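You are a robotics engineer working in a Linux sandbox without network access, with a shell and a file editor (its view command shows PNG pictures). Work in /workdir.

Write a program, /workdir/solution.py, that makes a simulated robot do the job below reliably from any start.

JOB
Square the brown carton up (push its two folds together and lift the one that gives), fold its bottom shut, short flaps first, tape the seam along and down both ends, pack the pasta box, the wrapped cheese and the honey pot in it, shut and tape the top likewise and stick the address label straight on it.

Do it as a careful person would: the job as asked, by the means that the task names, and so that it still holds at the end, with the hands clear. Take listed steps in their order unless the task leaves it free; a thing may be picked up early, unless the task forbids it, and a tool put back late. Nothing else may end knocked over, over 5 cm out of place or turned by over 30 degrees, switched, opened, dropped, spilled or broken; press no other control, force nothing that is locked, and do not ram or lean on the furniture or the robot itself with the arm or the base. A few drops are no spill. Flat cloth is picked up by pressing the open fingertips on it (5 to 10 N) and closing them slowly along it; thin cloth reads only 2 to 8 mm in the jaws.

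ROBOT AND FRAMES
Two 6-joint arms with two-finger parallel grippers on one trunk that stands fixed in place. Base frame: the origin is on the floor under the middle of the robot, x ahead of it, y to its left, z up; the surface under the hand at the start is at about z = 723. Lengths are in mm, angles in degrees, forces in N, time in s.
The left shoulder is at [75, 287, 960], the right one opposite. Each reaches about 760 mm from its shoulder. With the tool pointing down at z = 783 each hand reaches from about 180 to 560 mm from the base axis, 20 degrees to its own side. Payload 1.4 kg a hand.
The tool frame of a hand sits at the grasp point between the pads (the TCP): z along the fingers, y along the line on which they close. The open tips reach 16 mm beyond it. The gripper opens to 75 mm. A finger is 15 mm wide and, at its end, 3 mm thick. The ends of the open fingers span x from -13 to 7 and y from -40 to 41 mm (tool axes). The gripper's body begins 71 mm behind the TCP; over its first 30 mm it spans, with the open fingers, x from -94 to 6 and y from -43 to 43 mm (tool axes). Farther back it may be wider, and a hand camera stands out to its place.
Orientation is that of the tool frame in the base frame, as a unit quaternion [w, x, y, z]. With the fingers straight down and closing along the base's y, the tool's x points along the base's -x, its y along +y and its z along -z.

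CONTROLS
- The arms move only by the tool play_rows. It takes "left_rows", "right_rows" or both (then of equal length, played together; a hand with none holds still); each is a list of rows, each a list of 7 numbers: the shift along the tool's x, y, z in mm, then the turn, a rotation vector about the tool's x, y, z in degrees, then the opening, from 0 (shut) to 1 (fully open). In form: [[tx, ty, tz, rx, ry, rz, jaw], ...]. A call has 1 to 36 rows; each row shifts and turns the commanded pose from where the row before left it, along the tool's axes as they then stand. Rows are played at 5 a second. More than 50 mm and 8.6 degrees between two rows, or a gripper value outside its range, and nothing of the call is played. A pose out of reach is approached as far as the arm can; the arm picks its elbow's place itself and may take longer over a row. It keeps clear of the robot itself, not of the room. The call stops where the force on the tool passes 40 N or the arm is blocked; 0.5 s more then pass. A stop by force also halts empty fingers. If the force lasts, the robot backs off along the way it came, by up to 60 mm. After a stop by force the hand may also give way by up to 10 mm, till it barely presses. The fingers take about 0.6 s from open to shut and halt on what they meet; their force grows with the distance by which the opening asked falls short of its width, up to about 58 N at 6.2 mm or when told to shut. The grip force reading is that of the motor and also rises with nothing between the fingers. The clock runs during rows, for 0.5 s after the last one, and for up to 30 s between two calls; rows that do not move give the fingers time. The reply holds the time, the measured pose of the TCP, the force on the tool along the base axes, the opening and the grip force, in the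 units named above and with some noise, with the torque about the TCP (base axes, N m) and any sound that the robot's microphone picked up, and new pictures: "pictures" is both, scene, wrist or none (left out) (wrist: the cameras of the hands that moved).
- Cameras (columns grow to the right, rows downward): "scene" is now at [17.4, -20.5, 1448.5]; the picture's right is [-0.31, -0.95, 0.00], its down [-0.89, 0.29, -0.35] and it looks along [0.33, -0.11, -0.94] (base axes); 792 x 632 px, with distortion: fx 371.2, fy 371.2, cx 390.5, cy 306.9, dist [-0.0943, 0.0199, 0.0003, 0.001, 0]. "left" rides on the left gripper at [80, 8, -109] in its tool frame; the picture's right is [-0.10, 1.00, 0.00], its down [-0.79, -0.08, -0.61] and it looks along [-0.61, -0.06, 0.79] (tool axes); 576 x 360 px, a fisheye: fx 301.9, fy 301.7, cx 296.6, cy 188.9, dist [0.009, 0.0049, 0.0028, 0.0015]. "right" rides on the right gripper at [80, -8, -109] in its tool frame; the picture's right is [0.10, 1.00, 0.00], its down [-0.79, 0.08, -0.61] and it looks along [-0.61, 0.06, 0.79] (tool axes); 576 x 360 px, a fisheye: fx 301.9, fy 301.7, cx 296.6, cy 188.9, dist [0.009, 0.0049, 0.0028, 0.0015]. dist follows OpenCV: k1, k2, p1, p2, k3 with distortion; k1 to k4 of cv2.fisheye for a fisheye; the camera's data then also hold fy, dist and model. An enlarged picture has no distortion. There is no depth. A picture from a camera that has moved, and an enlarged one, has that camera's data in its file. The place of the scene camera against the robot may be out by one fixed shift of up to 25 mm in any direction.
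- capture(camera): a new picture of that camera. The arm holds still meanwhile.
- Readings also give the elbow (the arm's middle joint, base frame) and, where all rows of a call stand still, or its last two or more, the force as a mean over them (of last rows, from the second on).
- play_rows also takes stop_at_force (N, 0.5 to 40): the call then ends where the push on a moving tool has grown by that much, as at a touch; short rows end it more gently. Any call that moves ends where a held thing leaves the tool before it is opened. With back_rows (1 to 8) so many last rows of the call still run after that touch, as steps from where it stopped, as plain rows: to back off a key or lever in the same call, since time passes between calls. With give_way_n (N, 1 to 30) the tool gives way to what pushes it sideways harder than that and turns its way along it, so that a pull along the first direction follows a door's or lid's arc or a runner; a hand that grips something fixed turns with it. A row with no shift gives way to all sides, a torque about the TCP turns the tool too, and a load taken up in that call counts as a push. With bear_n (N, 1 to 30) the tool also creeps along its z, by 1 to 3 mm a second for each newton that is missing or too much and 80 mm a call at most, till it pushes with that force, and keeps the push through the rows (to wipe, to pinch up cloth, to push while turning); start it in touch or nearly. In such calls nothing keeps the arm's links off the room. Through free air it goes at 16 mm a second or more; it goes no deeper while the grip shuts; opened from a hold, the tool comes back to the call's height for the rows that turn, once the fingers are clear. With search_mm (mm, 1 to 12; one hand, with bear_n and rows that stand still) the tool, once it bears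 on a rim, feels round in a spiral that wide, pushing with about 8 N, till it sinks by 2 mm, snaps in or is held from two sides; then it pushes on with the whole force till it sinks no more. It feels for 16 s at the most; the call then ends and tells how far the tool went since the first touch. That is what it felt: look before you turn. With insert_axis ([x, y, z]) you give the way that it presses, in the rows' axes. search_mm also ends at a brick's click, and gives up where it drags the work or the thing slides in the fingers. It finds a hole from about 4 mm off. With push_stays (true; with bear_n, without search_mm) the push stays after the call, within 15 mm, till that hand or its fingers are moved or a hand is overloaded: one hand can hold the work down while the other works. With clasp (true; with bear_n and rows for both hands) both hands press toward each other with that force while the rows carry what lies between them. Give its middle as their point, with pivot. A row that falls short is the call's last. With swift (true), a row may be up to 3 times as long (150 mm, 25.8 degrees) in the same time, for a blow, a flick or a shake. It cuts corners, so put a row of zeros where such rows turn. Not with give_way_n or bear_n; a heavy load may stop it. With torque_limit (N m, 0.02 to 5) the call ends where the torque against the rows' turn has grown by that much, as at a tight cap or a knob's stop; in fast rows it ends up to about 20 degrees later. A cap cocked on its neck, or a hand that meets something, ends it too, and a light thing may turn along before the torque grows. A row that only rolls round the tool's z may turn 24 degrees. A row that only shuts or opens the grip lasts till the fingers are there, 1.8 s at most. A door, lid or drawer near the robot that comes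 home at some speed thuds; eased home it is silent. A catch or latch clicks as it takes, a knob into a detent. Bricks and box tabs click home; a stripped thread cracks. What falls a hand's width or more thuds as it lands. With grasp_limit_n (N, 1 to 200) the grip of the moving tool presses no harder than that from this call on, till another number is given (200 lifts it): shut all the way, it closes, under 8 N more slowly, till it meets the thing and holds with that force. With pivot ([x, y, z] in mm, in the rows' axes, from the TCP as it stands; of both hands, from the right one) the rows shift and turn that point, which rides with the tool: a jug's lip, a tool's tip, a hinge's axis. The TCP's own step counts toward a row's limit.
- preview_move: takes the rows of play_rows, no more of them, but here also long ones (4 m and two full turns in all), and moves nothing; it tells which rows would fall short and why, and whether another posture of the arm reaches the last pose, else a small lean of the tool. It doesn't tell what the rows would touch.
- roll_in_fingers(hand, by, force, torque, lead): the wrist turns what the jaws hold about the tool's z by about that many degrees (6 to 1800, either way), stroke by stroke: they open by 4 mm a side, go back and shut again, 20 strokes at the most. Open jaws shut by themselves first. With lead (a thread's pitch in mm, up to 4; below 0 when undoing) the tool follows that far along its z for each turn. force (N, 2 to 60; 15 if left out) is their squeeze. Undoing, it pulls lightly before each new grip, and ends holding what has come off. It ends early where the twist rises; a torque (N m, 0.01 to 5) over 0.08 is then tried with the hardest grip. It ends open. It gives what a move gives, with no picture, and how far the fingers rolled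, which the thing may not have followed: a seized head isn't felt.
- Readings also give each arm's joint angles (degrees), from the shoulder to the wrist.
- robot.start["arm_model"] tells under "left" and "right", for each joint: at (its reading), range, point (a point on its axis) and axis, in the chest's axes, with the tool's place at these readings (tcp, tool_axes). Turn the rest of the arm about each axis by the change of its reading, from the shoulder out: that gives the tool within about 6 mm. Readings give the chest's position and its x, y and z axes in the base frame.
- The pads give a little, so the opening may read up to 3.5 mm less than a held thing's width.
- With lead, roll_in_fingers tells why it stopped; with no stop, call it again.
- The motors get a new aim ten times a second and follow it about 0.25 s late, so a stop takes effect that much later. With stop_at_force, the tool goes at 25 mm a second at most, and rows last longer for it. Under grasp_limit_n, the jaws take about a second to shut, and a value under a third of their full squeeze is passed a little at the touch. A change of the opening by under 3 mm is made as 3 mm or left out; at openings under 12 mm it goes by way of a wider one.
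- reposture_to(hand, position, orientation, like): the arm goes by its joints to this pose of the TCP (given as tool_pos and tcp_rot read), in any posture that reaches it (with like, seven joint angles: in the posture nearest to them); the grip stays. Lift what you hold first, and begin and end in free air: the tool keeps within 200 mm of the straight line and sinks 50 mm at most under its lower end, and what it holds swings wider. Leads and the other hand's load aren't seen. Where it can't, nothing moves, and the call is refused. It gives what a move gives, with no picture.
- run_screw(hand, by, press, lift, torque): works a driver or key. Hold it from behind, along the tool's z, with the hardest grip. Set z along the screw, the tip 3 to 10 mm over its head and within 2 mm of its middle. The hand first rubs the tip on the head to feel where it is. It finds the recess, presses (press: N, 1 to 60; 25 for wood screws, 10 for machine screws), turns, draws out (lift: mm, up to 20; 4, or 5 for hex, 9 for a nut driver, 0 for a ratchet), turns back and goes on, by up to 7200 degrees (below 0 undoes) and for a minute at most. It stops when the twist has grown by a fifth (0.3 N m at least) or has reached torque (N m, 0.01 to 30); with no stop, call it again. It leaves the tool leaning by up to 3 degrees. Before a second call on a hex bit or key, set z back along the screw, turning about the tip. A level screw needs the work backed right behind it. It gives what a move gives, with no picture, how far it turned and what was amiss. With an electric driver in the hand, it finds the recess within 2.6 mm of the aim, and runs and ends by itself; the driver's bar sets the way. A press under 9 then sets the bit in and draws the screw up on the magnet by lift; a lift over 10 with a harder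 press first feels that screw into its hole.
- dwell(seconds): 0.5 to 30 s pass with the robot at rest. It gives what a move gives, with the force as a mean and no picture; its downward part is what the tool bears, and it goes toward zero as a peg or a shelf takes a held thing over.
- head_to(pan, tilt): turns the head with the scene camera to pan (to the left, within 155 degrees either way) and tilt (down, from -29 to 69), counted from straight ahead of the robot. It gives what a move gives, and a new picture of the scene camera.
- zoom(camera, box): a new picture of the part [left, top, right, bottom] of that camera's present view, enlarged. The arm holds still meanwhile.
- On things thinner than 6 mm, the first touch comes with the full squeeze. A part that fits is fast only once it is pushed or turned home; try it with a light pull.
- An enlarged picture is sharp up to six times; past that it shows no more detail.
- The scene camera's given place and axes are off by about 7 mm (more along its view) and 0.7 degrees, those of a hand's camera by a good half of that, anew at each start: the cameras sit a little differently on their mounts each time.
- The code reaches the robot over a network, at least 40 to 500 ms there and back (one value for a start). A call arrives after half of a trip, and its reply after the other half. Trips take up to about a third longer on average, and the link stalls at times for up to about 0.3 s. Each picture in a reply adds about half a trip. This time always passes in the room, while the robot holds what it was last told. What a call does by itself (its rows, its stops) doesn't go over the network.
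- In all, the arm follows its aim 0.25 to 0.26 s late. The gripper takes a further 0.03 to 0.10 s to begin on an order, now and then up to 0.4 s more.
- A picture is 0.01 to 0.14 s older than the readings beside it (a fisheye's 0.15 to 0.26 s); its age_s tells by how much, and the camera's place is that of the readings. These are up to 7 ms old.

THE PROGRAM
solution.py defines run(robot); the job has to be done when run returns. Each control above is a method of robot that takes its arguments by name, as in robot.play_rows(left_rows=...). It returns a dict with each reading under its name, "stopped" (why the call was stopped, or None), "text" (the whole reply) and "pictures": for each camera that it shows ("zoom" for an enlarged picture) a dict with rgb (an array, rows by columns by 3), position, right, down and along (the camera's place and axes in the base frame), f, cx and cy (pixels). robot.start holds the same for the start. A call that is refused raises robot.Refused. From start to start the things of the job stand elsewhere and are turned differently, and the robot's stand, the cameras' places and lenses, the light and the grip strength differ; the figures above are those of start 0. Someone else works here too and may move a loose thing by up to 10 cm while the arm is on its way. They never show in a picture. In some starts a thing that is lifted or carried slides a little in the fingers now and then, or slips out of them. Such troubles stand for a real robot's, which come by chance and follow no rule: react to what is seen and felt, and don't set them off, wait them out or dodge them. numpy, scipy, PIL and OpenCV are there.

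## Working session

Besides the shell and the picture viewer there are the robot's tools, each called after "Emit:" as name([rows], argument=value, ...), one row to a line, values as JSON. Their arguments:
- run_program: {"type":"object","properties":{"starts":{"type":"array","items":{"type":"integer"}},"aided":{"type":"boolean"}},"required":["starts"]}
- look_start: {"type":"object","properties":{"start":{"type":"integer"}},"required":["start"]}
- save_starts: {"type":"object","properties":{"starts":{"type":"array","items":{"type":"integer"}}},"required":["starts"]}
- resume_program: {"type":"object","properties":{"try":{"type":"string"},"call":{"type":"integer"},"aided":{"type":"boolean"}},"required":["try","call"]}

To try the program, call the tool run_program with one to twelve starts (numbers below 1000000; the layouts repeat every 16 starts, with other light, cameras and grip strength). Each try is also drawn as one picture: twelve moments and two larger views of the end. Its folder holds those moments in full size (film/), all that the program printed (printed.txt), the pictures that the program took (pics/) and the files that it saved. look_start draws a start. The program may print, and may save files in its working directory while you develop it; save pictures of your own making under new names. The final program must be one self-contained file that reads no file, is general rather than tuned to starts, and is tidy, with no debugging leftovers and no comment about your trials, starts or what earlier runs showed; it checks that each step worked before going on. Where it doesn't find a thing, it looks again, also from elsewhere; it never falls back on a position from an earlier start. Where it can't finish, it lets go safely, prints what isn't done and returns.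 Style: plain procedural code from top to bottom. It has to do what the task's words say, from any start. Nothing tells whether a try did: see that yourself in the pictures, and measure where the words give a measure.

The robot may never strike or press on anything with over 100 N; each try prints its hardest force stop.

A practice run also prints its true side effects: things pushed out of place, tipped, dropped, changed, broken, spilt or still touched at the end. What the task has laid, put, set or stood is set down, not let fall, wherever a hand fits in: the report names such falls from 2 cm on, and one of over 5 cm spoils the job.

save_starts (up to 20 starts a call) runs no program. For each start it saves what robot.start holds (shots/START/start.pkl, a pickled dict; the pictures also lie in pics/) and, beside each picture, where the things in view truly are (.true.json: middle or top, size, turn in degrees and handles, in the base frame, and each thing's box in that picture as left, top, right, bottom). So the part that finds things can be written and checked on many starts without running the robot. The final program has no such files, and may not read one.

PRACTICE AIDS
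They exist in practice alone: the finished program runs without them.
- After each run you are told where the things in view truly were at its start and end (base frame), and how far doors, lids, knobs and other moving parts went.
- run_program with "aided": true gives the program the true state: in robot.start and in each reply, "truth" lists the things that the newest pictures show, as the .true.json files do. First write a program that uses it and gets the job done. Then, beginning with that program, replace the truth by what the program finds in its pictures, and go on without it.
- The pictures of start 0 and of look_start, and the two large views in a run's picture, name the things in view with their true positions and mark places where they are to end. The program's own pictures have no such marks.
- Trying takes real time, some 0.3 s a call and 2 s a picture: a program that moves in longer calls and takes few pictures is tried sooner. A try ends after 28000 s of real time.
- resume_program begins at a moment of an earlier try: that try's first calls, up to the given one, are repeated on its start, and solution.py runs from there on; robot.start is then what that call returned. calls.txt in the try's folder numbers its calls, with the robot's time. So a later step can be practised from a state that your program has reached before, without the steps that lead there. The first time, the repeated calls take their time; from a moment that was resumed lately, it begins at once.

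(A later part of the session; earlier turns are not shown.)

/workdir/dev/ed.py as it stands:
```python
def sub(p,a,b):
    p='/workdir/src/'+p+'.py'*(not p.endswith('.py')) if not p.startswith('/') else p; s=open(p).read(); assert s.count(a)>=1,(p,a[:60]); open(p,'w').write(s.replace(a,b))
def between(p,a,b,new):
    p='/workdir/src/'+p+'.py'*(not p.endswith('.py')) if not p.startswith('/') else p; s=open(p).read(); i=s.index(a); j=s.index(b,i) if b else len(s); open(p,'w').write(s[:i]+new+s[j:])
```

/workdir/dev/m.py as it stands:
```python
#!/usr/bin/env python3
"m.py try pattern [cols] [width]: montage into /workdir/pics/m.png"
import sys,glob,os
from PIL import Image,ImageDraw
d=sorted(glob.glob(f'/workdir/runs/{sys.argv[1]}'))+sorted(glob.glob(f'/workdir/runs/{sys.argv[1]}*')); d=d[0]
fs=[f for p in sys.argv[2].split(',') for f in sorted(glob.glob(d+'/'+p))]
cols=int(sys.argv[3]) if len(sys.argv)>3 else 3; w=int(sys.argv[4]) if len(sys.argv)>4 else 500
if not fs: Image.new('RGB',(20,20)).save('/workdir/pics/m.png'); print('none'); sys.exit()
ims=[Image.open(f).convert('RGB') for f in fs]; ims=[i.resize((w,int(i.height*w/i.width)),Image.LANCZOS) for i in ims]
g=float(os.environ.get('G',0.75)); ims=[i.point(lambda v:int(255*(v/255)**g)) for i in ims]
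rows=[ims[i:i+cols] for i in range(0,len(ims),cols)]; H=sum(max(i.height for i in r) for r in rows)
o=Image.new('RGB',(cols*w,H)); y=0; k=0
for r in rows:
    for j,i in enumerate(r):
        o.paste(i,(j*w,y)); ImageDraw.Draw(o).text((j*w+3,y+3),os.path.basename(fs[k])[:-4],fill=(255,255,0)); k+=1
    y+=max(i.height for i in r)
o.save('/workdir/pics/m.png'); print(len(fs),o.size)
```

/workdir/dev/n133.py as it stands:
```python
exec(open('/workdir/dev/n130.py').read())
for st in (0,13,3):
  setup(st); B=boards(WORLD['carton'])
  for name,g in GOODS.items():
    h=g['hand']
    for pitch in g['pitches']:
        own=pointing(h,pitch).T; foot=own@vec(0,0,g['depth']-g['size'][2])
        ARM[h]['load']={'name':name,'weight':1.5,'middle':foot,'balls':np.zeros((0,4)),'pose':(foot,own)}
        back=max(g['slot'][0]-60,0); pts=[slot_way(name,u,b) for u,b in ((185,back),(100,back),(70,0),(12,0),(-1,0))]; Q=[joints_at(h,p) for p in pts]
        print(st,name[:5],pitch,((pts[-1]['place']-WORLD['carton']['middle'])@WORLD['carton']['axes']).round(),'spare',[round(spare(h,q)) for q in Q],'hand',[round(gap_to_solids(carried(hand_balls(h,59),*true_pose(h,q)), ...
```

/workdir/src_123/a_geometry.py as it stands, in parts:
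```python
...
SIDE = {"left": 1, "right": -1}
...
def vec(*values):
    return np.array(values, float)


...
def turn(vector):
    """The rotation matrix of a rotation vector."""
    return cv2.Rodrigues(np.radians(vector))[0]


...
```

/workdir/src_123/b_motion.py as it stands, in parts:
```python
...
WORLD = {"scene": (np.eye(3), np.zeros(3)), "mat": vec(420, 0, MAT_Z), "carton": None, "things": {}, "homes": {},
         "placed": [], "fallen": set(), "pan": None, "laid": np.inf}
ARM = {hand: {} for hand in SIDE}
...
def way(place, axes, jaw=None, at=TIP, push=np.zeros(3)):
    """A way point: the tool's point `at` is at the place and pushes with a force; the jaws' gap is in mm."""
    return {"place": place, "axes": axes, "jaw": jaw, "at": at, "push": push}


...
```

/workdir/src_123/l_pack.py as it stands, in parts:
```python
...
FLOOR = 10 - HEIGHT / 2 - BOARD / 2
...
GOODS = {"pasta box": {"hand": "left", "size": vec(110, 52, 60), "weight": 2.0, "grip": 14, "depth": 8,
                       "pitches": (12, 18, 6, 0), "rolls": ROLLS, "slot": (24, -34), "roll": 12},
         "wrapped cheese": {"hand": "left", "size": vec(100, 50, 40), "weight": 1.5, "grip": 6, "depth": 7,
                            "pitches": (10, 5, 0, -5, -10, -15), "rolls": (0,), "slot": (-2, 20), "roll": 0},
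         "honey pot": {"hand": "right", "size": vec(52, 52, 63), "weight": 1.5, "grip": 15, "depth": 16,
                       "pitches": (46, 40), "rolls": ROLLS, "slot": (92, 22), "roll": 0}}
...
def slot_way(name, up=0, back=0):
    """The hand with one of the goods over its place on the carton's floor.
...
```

```bash
cd /workdir && python3 - <<'EOF'
exec(open('dev/ed.py').read())
between('l_pack','def slot_way','def put_in','''def slot_way(name, up=0, back=0):
    """The hand with one of the goods over its place on the carton's floor.

    The thing may tilt a little for the hand's sake, and more if the wrist would else lean ahead onto the far flap.
    """
    goods, carton = GOODS[name], WORLD["carton"]
    foot, own = ARM[goods["hand"]]["load"]["pose"]
    lean = goods["pitches"][0] - np.degrees(np.arcsin(own[2, 0]))
    pitch, aloft = np.clip(lean, -8, max(8, lean - 10)), np.interp(up, (70, 185), (0, 14))
    tilt = turn(-X * SIDE[goods["hand"]] * (goods["roll"] + aloft)) @ turn(-Y * (pitch + aloft / 2))
    place = vec(*goods["slot"], FLOOR) + vec(-back, 0, up + np.abs(tilt[2, :2]) @ goods["size"][:2] / 2)
    return way(carton["middle"] + carton["axes"] @ place, carton["axes"] @ tilt @ own.T, 0, foot)


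''')
EOF
python3 dev/n133.py | grep wrapp; python3 dev/mk.py; cat dev/z_dev.py
```

```text
0 wrapp 10 [ -2.  20. -44.] spare [34, 34, 33, 43, 45] hand [75, 33, 18, -9, -9] arm [201, 131, 96, 55, 48]
0 wrapp 5 [ -2.  20. -40.] spare [33, 33, 32, 42, 45] hand [77, 35, 21, -12, -12] arm [204, 135, 101, 60, 53]
0 wrapp 0 [ -2.  20. -37.] spare [31, 31, 30, 40, 42] hand [78, 37, 24, -10, -10] arm [206, 134, 99, 57, 49]
0 wrapp -5 [ -2.  20. -37.] spare [27, 26, 25, 35, 37] hand [78, 36, 24, 0, 0] arm [206, 123, 87, 41, 33]
0 wrapp -10 [ -2.  20. -35.] spare [23, 23, 21, 31, 33] hand [79, 37, 24, 6, 5] arm [206, 118, 81, 34, 25]
0 wrapp -15 [ -2.  20. -31.] spare [23, 22, 21, 31, 33] hand [81, 39, 25, 4, 2] arm [209, 122, 86, 38, 30]
13 wrapp 10 [ -2.  20. -44.] spare [37, 40, 40, 50, 50] hand [75, 33, 18, -9, -9] arm [201, 129, 94, 51, 44]
13 wrapp 5 [ -2.  20. -40.] spare [37, 39, 39, 49, 48] hand [77, 35, 21, -12, -12] arm [204, 134, 99, 56, 49]
13 wrapp 0 [ -2.  20. -37.] spare [34, 37, 37, 47, 50] hand [78, 37, 24, -10, -10] arm [206, 132, 97, 53, 45]
13 wrapp -5 [ -2.  20. -37.] spare [29, 32, 31, 42, 44] hand [78, 36, 24, 0, 0] arm [206, 121, 85, 37, 29]
13 wrapp -10 [ -2.  20. -35.] spare [26, 28, 28, 38, 40] hand [79, 37, 24, 6, 5] arm [204, 116, 79, 30, 21]
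13 wrapp -15 [ -2.  20. -31.] spare [25, 28, 28, 38, 40] hand [81, 39, 25, 4, 2] arm [205, 120, 84, 35, 26]
3 wrapp 10 [ -2.  20. -44.] spare [36, 37, 36, 46, 48] hand [75, 33, 18, -9, -9] arm [201, 130, 95, 53, 46]
3 wrapp 5 [ -2.  20. -40.] spare [35, 36, 36, 46, 48] hand [77, 35, 21, -12, -12] arm [204, 135, 100, 58, 51]
3 wrapp 0 [ -2.  20. -37.] spare [33, 34, 33, 43, 46] hand [78, 37, 24, -10, -10] arm [206, 133, 98, 55, 48]
3 wrapp -5 [ -2.  20. -37.] spare [28, 29, 28, 38, 40] hand [78, 36, 24, 0, 0] arm [206, 122, 86, 39, 31]
3 wrapp -10 [ -2.  20. -35.] spare [25, 25, 24, 34, 37] hand [79, 37, 24, 6, 5] arm [206, 117, 80, 32, 23]
3 wrapp -15 [ -2.  20. -31.] spare [24, 25, 24, 34, 36] hand [81, 39, 25, 4, 2] arm [209, 121, 85, 36, 28]

# ================================================================ dev hooks
import pickle, time, traceback
np.set_printoptions(precision=1,suppress=True,linewidth=220)
_log=open('log.txt','w')
def _fmt(x): return '%.1f'%x if isinstance(x,(float,np.floating)) else str(x)
def print(*a): _log.write(' '.join(map(_fmt,a)).replace('np.float64','').replace('array','')+'\n'); _log.flush()
TRUTH={}; NCALL=[0]; SHOTS=[0]
_call=call
def call(name,**k):
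    try: r=_call(name,**k)
    except Trouble as e: print('  REFUSED',NCALL[0],str(e)[:200]); raise
    NCALL[0]+=1
    for e in r.get('truth') or []: TRUTH[e['name'].replace('brown carton ','')]=e
    t=[l for l in r['text'].split('\n') if not l.startswith(('clock','stops so','left_','right_','chest','head','pictures','left joints','right joints','truth','heard: rip'))]
    if name=='play_rows' and t and 'as much as was asked' not in t[0]: print('  TEXT',NCALL[0],' | '.join(t)[:160])
    return r
def T(n,k='centre'): return vec(*TRUTH[n][k])
def refresh(): call('capture',camera='scene')
def angles():
    g=lambda k:f"{TRUTH[k]['now']:.0f}" if k in TRUTH else '?'
    return 'wall '+g('left wall')+' B '+' '.join(g(f'{a} bottom flap') for a in('left','right','front','back'))+' T '+' '.join(g(f'{a} top flap') for a in('left','right','front','back'))
def true_carton():
    try:
        P=[T(f'{k} {e} flap','pivot') for k in('front','back') for e in('bottom','top')]; a=T('front bottom flap','axis')
        return '%s yaw %.0f'%(np.mean(P,0).round(),wrapped(heading(a),180))
    except KeyError: return '?'
def tell(tag,*a):
    if TRUTH: refresh()
    print(' ',tag,'#%d'%NCALL[0],*a,'|',true_carton(),angles())
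def force(h): return vec(*LINK['reading'][h+'_ft_force']).round()
def off(h): return (where(h,aim(h)['at'])-aim(h)['place']).round()
def save(name,pic,pts=None,solids=()):
    im=(255*(np.clip(np.exp(pic['light'])-12,0,255)/255)**0.8).astype(np.uint8)[:,:,::-1].copy()
    if pts is not None:
        for u,v in project(pic,pts[in_view(pic,pts,solids)]): cv2.circle(im,(int(u*8),int(v*8)),9,(0,255,255),-1,cv2.LINE_AA,3)
    cv2.imwrite('s%03d_%s.jpg'%(NCALL[0],name.replace(' ','')),im)
def shot(name,place=None,half=260):
    save(name,scene_picture(place if place is not None else WORLD['carton']['middle'] if WORLD['carton'] else WORLD['mat'],half))
def stash(name,**d):
    if 'picture' in d: d['picture']={k:v for k,v in d['picture'].items() if k not in('light','slopes')}
    pickle.dump(dict(d,truth=dict(TRUTH),call=NCALL[0]),open('d%03d_%s.pkl'%(NCALL[0],name.replace(' ','')),'wb'))
def mark(name):
    call('dwell',seconds=0.5)
    W={k:({a:b for a,b in v.items() if a not in('light','slopes')} if k=='view' else v) for k,v in WORLD.items()}
    pickle.dump(dict(ARM=ARM,WORLD=W,heard=LINK['heard'],T=TRUTH,n=NCALL[0],name=name,clock=LINK['reading']['clock']),open(f'mark_{name}.pkl','wb'))
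    print('MARK',name,NCALL[0],'t',round(LINK['reading']['clock']),time.strftime('%H:%M'))
def run(robot):
    begin(robot); steps=[s for s in STEPS]
    names=[s[1].__name__ for s in steps]; names[5]='tape_bottom'; names[9]='tape_top'; first=0
    if STATES:
        seen={e['name'].replace('brown carton ',''):e for e in robot.start.get('truth') or []}
        STATE=min(STATES,key=lambda s:abs(s['clock']-robot.start['clock'])+sum(norm(vec(*e['centre'])-vec(*s['T'][n]['centre'])) for n,e in seen.items() if 'centre' in e and 'centre' in s['T'].get(n,{})))
        print('FROM',STATE['name'],STATE['n'])
        for h in SIDE: ARM[h].update(STATE['ARM'][h])
        WORLD.update(STATE['WORLD']); LINK['heard']=STATE['heard']; TRUTH.update(STATE['T']); NCALL[0]=STATE['n']
        if STATE['name'] in names: first=names.index(STATE['name'])+1
    todo=[(n,globals()[n]) for n in PLAN] if PLAN else list(zip(names,[s[1] for s in steps]))[first:]
    try:
        for name,step in todo:
            if not carry_out(name,step): print('FAILED',name,NCALL[0]); break
            mark(name)
            if name==LAST: break
        else: print('END')
    except Exception: print('CRASH',traceback.format_exc()[-700:])
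    if not KEEP_HEAD: call('head_to',pan=150,tilt=0)
NAMES={'tape gun':'red tape gun','label':'address label'}
def seen_thing(name,t,n=1):
    e=TRUTH.get(NAMES.get(name,name)); d='?'
    if e: d='%s %.0f'%((t['place']-vec(*(e['handles'][0] if 'gun' in name else e['centre'])))[:2].round(),wrapped(t['yaw']-e['yaw']-(90 if name=='label' else 0),180)*(name!='honey pot'))
    print('  saw',name[:7],n,t['place'][:2].round(),round(t['yaw']),'err',d,'%.2f %.2f'%(t['share'],t['colour']),t['count'])
def seen_carton(picture,guess,c,near,far,shear,flaps):
    e=carton_edges(c,bent_creases(c)); save('carton',picture,e[0],e[2]); stash('carton',picture=picture,guess=guess,found=c,shear=shear,flaps=flaps)
    print('  carton #%d'%NCALL[0],c['middle'].round(),'yaw %.0f sh %.0f'%(yaw_of(c),c['shear']),c['upper'].round(),'%.2f %.2f c%.2f'%(near['share'],far['share'],credit(picture,{**c,'share':1})),'|',true_carton(),angles())
def true_grasp():
    if 'red tape gun' not in TRUTH: return ''
    refresh(); e=TRUTH['red tape gun']; p,R=pose_of('right'); a,b=vec(*e['handles'][0]),vec(*e['centre'])
    return 'true',R.T@(a-p),R.T@(b-a)
def in_carton(name):
    try:
        P=[T(f'{k} {e} flap','pivot') for k in('front','back') for e in('bottom','top')]; yaw=wrapped(heading(T('front bottom flap','axis')),180); e=TRUTH[name]
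        return 'true',((vec(*e['centre'])-np.mean(P,0))@turn(Z*yaw)).round(),round(wrapped(e['yaw']-yaw,180)),e.get('tilt')
    except KeyError: return '?'

def roller(tag,*a):
    c=WORLD['carton']; t='?'
    if TRUTH:
        refresh(); e=TRUTH['red tape gun']; H=vec(*e['handles'][0]); d=unit(vec(*e['centre'])-H); G=pose_of('right')[1]@ARM['right']['load']['pose'][1]
        G=Rotation.from_rotvec(np.cross(G@unit(vec(93.4,17.5,0)),d)).as_matrix()@G; R=H+G@vec(235,-34,0)
        P=[T(f'{k} {e} flap','pivot') for k in('front','back') for e in('bottom','top')]; yaw=wrapped(heading(T('front bottom flap','axis')),180)
        t=((R-np.mean(P,0))@turn(Z*yaw)-53*Z).round()
    print(' ',tag,'#%d'%NCALL[0],*a,'read',roller_at(c).round(),'true',t,'rip',heard('rip'),heard('snap'),'|',true_carton(),angles()[5:])

def far_end():
    c=WORLD['carton']; P=on_top(c,124,0,-25); best=None
    for d in (150,120):
      for az in (30,45,60):
        for el in (20,35,50):
          for sp in range(-180,180,30):
            v=turn(Z*(yaw_of(c)+az))@vec(cos(el),0,sin(el))
            for tilt in (0,25):
              w=way(P+v*d,frame(-v,Z)@turn(Z*sp)@turn(Y*(38-tilt)),0,vec(80,8,-109)); e=ease('left',[w],obstacles())
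              if e>6 and (best is None or (cos(az)*cos(el),e)>best[0]): best=((cos(az)*cos(el),e),w)
    if best: travel('left',best[1],rest=1); save('far',hand_picture('left')); park()
def lab(tag):
    e='?'
    if TRUTH: refresh(); e=TRUTH['address label']; e=in_carton('address label'),e['foot_top_z']
    print(' ',tag,'#%d'%NCALL[0],e,'gap',read_gap('left'),read_gap('right'),off('left'),off('right'),force('right')); shot(tag,where('left')+40*X,110)
def held(name,tag):
    if not TRUTH: return
    h=GOODS[name]['hand']; pic=hand_picture(h); refresh(); e=TRUTH[name]; p,R=pose_of(h); L=ARM[h]['load']
    save(tag,pic); stash(tag+name[:3],picture=pic,rgb=(np.exp(pic['light'])-12).clip(0,255).astype(np.uint8),load=L,pose=(p,R))
    print('  held',tag,'#%d'%NCALL[0],'in hand',(R.T@(vec(*e['centre'])-p)).round(),'model',L['middle'].round(),'tilt',e.get('tilt'),off(h),read_gap(h),in_carton(name))
def troubled(step,e):
    print('RETRY',step.__name__,NCALL[0],str(e)[:110])
    try: tell('fail',off('left'),off('right'),force('left'),force('right')); shot('fail')
    except Exception: pass
```

Emit:
run_program(starts=[192,173,176], aided=true)

```text
start 192: the program ran to its end; ended at 2044 s after 814 calls; force stops 0; side effects: none; picture: runs/124_start192/film.png
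truly, at the start (base frame, mm): brown carton middle [355.0, -35.0, 725.0], turned -90.0 degrees; pasta box middle [340.0, 210.0, 750.0], turned -87.0 degrees; brown carton inside top [310.0, -35.0, 806.0], turned -90.0 degrees; wrapped cheese middle [230.0, 200.0, 740.0], turned -147.0 degrees; honey pot middle [317.0, -559.0, 751.0], turned -86.0 degrees; address label middle [480.0, 200.0, 795.0], turned -90.0 degrees; brown carton left bottom flap middle [268.0, 5.0, 731.0], turned to 0.0 degrees (shut 90.0, open 0.0); brown carton left wall middle [355.0, 5.0, 731.0], turned to 2.0 degrees (shut 90.0, open 0.0); brown carton back wall middle [355.0, -195.0, 734.0], turned to 178.0 degrees (shut 90.0, open 0.0); brown carton back bottom flap middle [264.0, -195.0, 734.0], turned to 0.0 degrees (shut 90.0, open 0.0); label feeder middle [506.0, 200.0, 757.0], turned -90.0 degrees; brown carton front bottom flap middle [264.0, -35.0, 725.0], turned to 0.0 degrees (shut 90.0, open 0.0); brown carton left top flap middle [442.0, 5.0, 731.0], turned to 0.0 degrees (shut 90.0, open 0.0); brown carton back top flap middle [446.0, -195.0, 734.0], turned to 0.0 degrees (shut 90.0, open 0.0); brown carton front top flap middle [446.0, -35.0, 725.0], turned to 0.0 degrees (shut 90.0, open 0.0); red tape gun middle [358.0, -420.0, 749.0], turned 0.0 degrees
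truly, at the end (base frame, mm): brown carton middle [512.0, 81.0, 776.0], turned 11.0 degrees; pasta box middle [557.0, -48.0, 758.0], turned 11.0 degrees; brown carton inside top [526.0, 1.0, 731.0], turned 11.0 degrees; wrapped cheese middle [516.0, 22.0, 749.0], turned -168.0 degrees; address label middle [524.0, 39.0, 828.0], turned -80.0 degrees; red tape gun middle [361.0, -421.0, 749.0], turned 0.0 degrees; carton leaflet middle [649.0, -425.0, 853.0], turned -90.0 degrees
truly, parts that move: brown carton left bottom flap turns from 90 (shut) to 0 (open) degrees: 0 at the start, 0 to 162.9 on the way, 89.7 at the end; brown carton left wall turns from 90 (shut) to 0 (open) degrees: 2 at the start, 2 to 135 on the way, 87.9 at the end; brown carton back wall turns from 90 (shut) to 0 (open) degrees: 178 at the start, 45 to 178 on the way, 92.1 at the end; brown carton back bottom flap turns from 90 (shut) to 0 (open) degrees: 0 at the start, -5.5 to 90.6 on the way, 90 at the end; brown carton front bottom flap turns from 90 (shut) to 0 (open) degrees: 0 at the start, -1.4 to 90.7 on the way, 90 at the end; brown carton left top flap turns from 90 (shut) to 0 (open) degrees: 0 at the start, 0 to 172 on the way, 104.6 at the end; brown carton back top flap turns from 90 (shut) to 0 (open) degrees: 0 at the start, -53.6 to 90.3 on the way, 90.1 at the end; brown carton front top flap turns from 90 (shut) to 0 (open) degrees: 0 at the start, -52.2 to 90.7 on the way, 90.3 at the end

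start 173: the program ran to its end; ended at 1365 s after 675 calls; force stops 0; side effects: none; picture: runs/124_start173/film.png
truly, at the start (base frame, mm): pasta box middle [471.0, 286.0, 750.0], turned 88.0 degrees; brown carton inside top [410.0, 65.0, 806.0], turned -90.0 degrees; wrapped cheese middle [341.0, 289.0, 740.0], turned 23.0 degrees; honey pot middle [375.0, -431.0, 751.0], turned 39.0 degrees; address label middle [580.0, 300.0, 795.0], turned -90.0 degrees; brown carton back bottom flap middle [364.0, -95.0, 734.0], turned to 0.0 degrees (shut 90.0, open 0.0); brown carton back wall middle [455.0, -95.0, 734.0], turned to 178.0 degrees (shut 90.0, open 0.0); brown carton front bottom flap middle [364.0, 65.0, 725.0], turned to 0.0 degrees (shut 90.0, open 0.0); brown carton left bottom flap middle [368.0, 105.0, 731.0], turned to 0.0 degrees (shut 90.0, open 0.0); brown carton left wall middle [455.0, 105.0, 731.0], turned to 2.0 degrees (shut 90.0, open 0.0); brown carton back top flap middle [546.0, -95.0, 734.0], turned to 0.0 degrees (shut 90.0, open 0.0); red tape gun middle [459.0, -320.0, 749.0], turned 0.0 degrees; brown carton front top flap middle [546.0, 65.0, 725.0], turned to 0.0 degrees (shut 90.0, open 0.0); brown carton left top flap middle [542.0, 105.0, 731.0], turned to 0.0 degrees (shut 90.0, open 0.0); label feeder middle [606.0, 300.0, 757.0], turned -90.0 degrees
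truly, at the end (base frame, mm): brown carton middle [484.0, 134.0, 775.0], turned 18.0 degrees; pasta box middle [539.0, 9.0, 759.0], turned -163.0 degrees; wrapped cheese middle [500.0, 76.0, 750.0], turned 17.0 degrees; address label middle [496.0, 95.0, 828.0], turned -72.0 degrees; red tape gun middle [462.0, -319.0, 749.0], turned 0.0 degrees; label feeder middle [606.0, 300.0, 757.0], turned -90.0 degrees
truly, parts that move: brown carton back bottom flap turns from 90 (shut) to 0 (open) degrees: 0 at the start, -5.2 to 90.9 on the way, 90 at the end; brown carton back wall turns from 90 (shut) to 0 (open) degrees: 178 at the start, 45 to 178 on the way, 90.2 at the end; brown carton front bottom flap turns from 90 (shut) to 0 (open) degrees: 0 at the start, 0 to 91 on the way, 90 at the end; brown carton left bottom flap turns from 90 (shut) to 0 (open) degrees: 0 at the start, 0 to 162.3 on the way, 89.7 at the end; brown carton left wall turns from 90 (shut) to 0 (open) degrees: 2 at the start, 2 to 135 on the way, 89.8 at the end; brown carton back top flap turns from 90 (shut) to 0 (open) degrees: 0 at the start, -51.7 to 90.3 on the way, 90.1 at the end; brown carton front top flap turns from 90 (shut) to 0 (open) degrees: 0 at the start, -51.7 to 90.6 on the way, 90.3 at the end; brown carton left top flap turns from 90 (shut) to 0 (open) degrees: 0 at the start, -4.1 to 162.6 on the way, 99.1 at the end

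start 176: the program ran to its end; ended at 1512 s after 736 calls; force stops 0; side effects: none; picture: runs/124_start176/film.png
truly, at the start (base frame, mm): brown carton middle [355.0, -35.0, 725.0], turned -90.0 degrees; pasta box middle [340.0, 210.0, 750.0], turned -87.0 degrees; brown carton inside top [310.0, -35.0, 806.0], turned -90.0 degrees; wrapped cheese middle [230.0, 200.0, 740.0], turned -147.0 degrees; honey pot middle [317.0, -559.0, 751.0], turned -86.0 degrees; address label middle [480.0, 200.0, 795.0], turned -90.0 degrees; brown carton back wall middle [355.0, -195.0, 734.0], turned to 178.0 degrees (shut 90.0, open 0.0); brown carton back bottom flap middle [264.0, -195.0, 734.0], turned to 0.0 degrees (shut 90.0, open 0.0); brown carton back top flap middle [446.0, -195.0, 734.0], turned to 0.0 degrees (shut 90.0, open 0.0); brown carton front bottom flap middle [264.0, -35.0, 725.0], turned to 0.0 degrees (shut 90.0, open 0.0); brown carton front top flap middle [446.0, -35.0, 725.0], turned to 0.0 degrees (shut 90.0, open 0.0); brown carton left wall middle [355.0, 5.0, 731.0], turned to 2.0 degrees (shut 90.0, open 0.0); red tape gun middle [358.0, -420.0, 749.0], turned 0.0 degrees; brown carton left bottom flap middle [268.0, 5.0, 731.0], turned to 0.0 degrees (shut 90.0, open 0.0); brown carton left top flap middle [442.0, 5.0, 731.0], turned to 0.0 degrees (shut 90.0, open 0.0); label feeder middle [506.0, 200.0, 757.0], turned -90.0 degrees
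truly, at the end (base frame, mm): brown carton middle [459.0, 65.0, 775.0], turned 31.0 degrees; pasta box middle [541.0, -44.0, 759.0], turned 31.0 degrees; wrapped cheese middle [486.0, 10.0, 750.0], turned -149.0 degrees; address label middle [475.0, 27.0, 828.0], turned -59.0 degrees; red tape gun middle [357.0, -420.0, 749.0], turned -1.0 degrees; carton leaflet middle [651.0, -426.0, 853.0], turned -91.0 degrees
truly, parts that move: brown carton back wall turns from 90 (shut) to 0 (open) degrees: 178 at the start, 45 to 178 on the way, 88.9 at the end; brown carton back bottom flap turns from 90 (shut) to 0 (open) degrees: 0 at the start, -4.9 to 90.8 on the way, 90 at the end; brown carton back top flap turns from 90 (shut) to 0 (open) degrees: 0 at the start, -51.9 to 90.3 on the way, 90.2 at the end; brown carton front bottom flap turns from 90 (shut) to 0 (open) degrees: 0 at the start, 0 to 90.8 on the way, 90 at the end; brown carton front top flap turns from 90 (shut) to 0 (open) degrees: 0 at the start, -52.2 to 90.7 on the way, 90.3 at the end; brown carton left wall turns from 90 (shut) to 0 (open) degrees: 2 at the start, 2 to 135 on the way, 91.1 at the end; brown carton left bottom flap turns from 90 (shut) to 0 (open) degrees: 0 at the start, 0 to 162.3 on the way, 89.7 at the end; brown carton left top flap turns from 90 (shut) to 0 (open) degrees: 0 at the start, -4.4 to 163.7 on the way, 99.9 at the end
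```

```bash
cd /workdir && for s in 192 173 176; do echo == $s; grep -h "RETRY\|TEXT\|FAIL" runs/124_start$s/log.txt | cut -c1-150; awk '/grasp wrapped/{on=1} /grasp honey/{on=0} on' runs/124_start$s/log.txt | grep "grasp\|low\|inside" | sed 's/ | \[.*//' | cut -c1-120; done; awk '/MARK fold_bottom/{on=1} /MARK tape_bottom/{on=0} on' runs/124_start192/log.txt | sed 's/ wall.*//; s/ 9[0-9] B .*//' | grep -v "^ *$" | cut -c1-150 | head -50; python3 dev/m.py 123_start192 'pics/205_zoom.png,pics/210_zoom.png,pics/214_right.png,film/08_533s.png,pics/249_zoom.png,pics/251_zoom.png' 3 480
```

```text
== 192
  TEXT 269 heard: snap
RETRY fold_top 495 the near flap does not stay down
RETRY fold_top 542 the near flap does not stay down
RETRY fold_top 590 the near flap does not stay down
  TEXT 681 heard: snap, rip
  TEXT 746 heard: snap, rip
  TEXT 748 heard: snap, rip
  TEXT 752 heard: snap
  grasp wrapped cheese 32.9 -15 0 8.2
  low #406 [2. 2. 0.] [-3.  2.  3.] 50.2 ('true', ([-16.,  23., -16.]), 0, 10)
  inside wrapped cheese [-14.2  22.4 -43. ] 0.5 0.59 0.73 82 ('true', ([-15.,  23., -26.]), 0, 3)
== 173
  TEXT 282 heard: snap
  TEXT 610 heard: snap, rip
  TEXT 612 heard: snap
  grasp wrapped cheese 22.9 10 0 31.0
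  low #417 [ 1.  1. -1.] [-6.  5.  6.] 50.0 ('true', ([ -2.,  21., -24.]), 0, 0)
  inside wrapped cheese [ -3.2  20.1 -43. ] 0.4 0.66 0.66 82 ('true', ([ -2.,  21., -26.]), 0, 0)
== 176
  TEXT 279 heard: snap
  TEXT 444 stopped in row 11 (right hand): the held thing left the tool; the commanded pose is now the measured one
RETRY pack 445 the right hand has lost its hold
  TEXT 670 heard: snap
  grasp wrapped cheese 32.9 -15 0 5.7
  grasp wrapped cheese 36.2 10 0 6.8
  low #423 [0. 0. 2.] [-0.  0.  6.] 50.1 ('true', ([ -4.,  22., -26.]), 0, 0)
  inside wrapped cheese [ -3.4  21.1 -43. ] -0.2 0.60 0.69 82 ('true', ([ -4.,  22., -26.]), 0, 0)
MARK fold_bottom 165 t 454 05:01
  saw tape gu 1 [ 270. -439.] 0 err [ 5. -2.] -0 0.72 0.52 118
  saw tape gu 0 [ 266. -438.] 0 err [ 1. -1.] 0 0.71 0.58 74
     shift [-3.9  1.4  0. ]
  inhand 3.5 0.32 21.7 ('true', ([ 44.1,   1.3, -21.3]), ([-86.1,  17.6,  34.9]))
  inhand 4.0 0.09 21.7 ('true', ([ 42.8,   0.6, -20.2]), ([-85.9,  17.7,  36.4]))
  carton #181 [393. -31. 855.] yaw 9 sh 2 [96. 96. 58. 52.] 0.69 0.69 c1.00 | [392. -29. 854.] yaw 9
  hold #187 [-4.  5. -8.] [-0. -0. 21.] 44.1 | [392. -27. 854.] yaw 9
  track 0.58 79 [1.7 0.6 0. ] -0.4 | [395. -30. 855.] 9 [392. -27. 854.] yaw 9
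  inhand 4.0 0.21 21.7 ('true', ([35.4, -1.9, -7.3]), ([-87.2,  14.6,  33.3]))
  edge #209 14 read [119.   1.  17.] true [123.  -0.   9.] rip 4 0 | [392. -30. 854.] yaw 9 88 B 99 100 90 91 T -0 0 0 2
  edge #211 20 read [107.   2.  19.] true [108.   2.  11.] rip 5 0 | [392. -30. 854.] yaw 9 88 B 99 100 90 91 T -0 0 0 2
  roll #214 78 18 read [96.  2. 14.] true [99.  4. 11.] rip 7 0 | [392. -29. 854.] yaw 9 88 B 99 100 91 91 T -0 0 0 2
  roll #216 55 18 read [72.  1. 13.] true [75.  2. 11.] rip 8 0 | [392. -29. 854.] yaw 9 88 B 99 100 91 91 T -0 0 0 2
  roll #220 30 18 read [47. -1. 12.] true [49.  2. 10.] rip 9 0 | [392. -29. 854.] yaw 9 88 B 99 100 91 90 T -0 0 0 2
  roll #224 0 18 read [142.   1.  15.] true [14. -3.  9.] rip 11 0 | [520.  -4. 855.] yaw 15 88 B 99 100 91 90 T -0 0 1 0
  pushed [12. -4.  7.] [-10.   7.  -0.]
  track 0.51 156 [-6.1  2.6  0. ] 5.9 | [520.  -8. 855.] 15 [516.  -4. 854.] yaw 15
  roll #229 -25 44.0 read [-17.  -3.  10.] true [-13.  -3.  10.] rip 12 0 | [516.  -4. 854.] yaw 15 88 B 99 100 91 90 T -0 0 1 -0
  roll #231 -60 52.0 read [-57.  -1.   8.] true [-53.  -4.  10.] rip 13 0 | [516.  -4. 854.] yaw 15 88 B 99 100 91 90 T -0 0 1 -0
  roll #233 -74 55 read [-72.  -2.   7.] true [-69.  -4.  10.] rip 14 0 | [516.  -4. 854.] yaw 15 88 B 99 100 91 90 T -0 0 1 -0
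  roll #235 -88 55 read [-85.  -1.   7.] true [-81.  -3.   9.] rip 15 0 | [516.  -4. 854.] yaw 15 88 B 99 100 91 90 T -0 0 1 -0
  hold top (10, 15, -45) [-2. -2. -1.] [-4.  4. 21.]
  inhand 4.3 0.19 21.7 ('true', ([ 42.9,   0.4, -15.2]), ([-86.9,  18.8,  34.8]))
  track 0.50 117 [10.6 -4.4  0. ] 0.3 | [530. -12. 855.] 15 [518. -10. 854.] yaw 15
  roll #243 -94 55 read [-94.   1.   6.] true [-84.   3.   9.] rip 15 0 | [518. -12. 854.] yaw 15 88 B 100 100 91 90 T -0 0 -4 6
  roll #245 -100 55 read [-98.   0.   6.] true [-86.   2.   9.] rip 15 0 | [518. -12. 854.] yaw 15 88 B 100 100 91 90 T -0 0 -4 6
  roll #247 -106 55 read [-104.   -2.    6.] true [-92.  -3.  10.] rip 15 0 | [518. -12. 854.] yaw 15 88 B 100 100 91 90 T -0 0 -4 6
  roll #249 -112 55 read [-111.   -0.    6.] true [-99.  -0.   9.] rip 16 0 | [518. -12. 854.] yaw 15 88 B 100 100 91 90 T -0 0 -4 6
  corner #251 -119 read [-117.    1.    8.] true [-106.   -2.    9.] rip 16 0 | [518. -12. 854.] yaw 15 88 B 101 100 91 90 T -0 0 -4 6
  corner #253 -124 read [-122.    1.    8.] true [-111.   -2.    9.] rip 16 0 | [518. -12. 854.] yaw 15 88 B 101 100 91 90 T -0 0 -4 6
  corner #255 -129 read [-127.    1.    7.] true [-115.    0.    9.] rip 16 0 | [518. -12. 854.] yaw 15 88 B 101 100 91 90 T -0 0 -4 6
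  corner #257 -134 read [-131.    1.    7.] true [-119.    0.    9.] rip 16 0 | [518. -12. 854.] yaw 15 88 B 101 100 91 90 T -0 0 -4 6
  corner #259 -139 read [-150.    1.   -9.] true [-140.   -2.   -9.] rip 16 0 | [518. -12. 854.] yaw 15 88 B 101 100 91 90 T -0 0 -4 6
  TEXT 269 heard: snap
  cut #270 44 read [-129.   10.  -43.] true [-137.   12.  -54.] rip 18 1 | [518. -11. 854.] yaw 15 88 B 101 100 91 90 T -0 0 -3 5
  down [-2. -0. -0.] [ 0. -0. 10.]
  carton #284 [525.  -8. 855.] yaw 15 sh 5 [92. 92. 90. 90.] 0.65 0.65 c1.00 | [516.  -6. 854.] yaw 15
  tape 51 50 48 47 49 48 47 48 48 47 47 44 36 41 39 40 39 38 38 33 0 0 -2 -1
6 (1440, 766)
```

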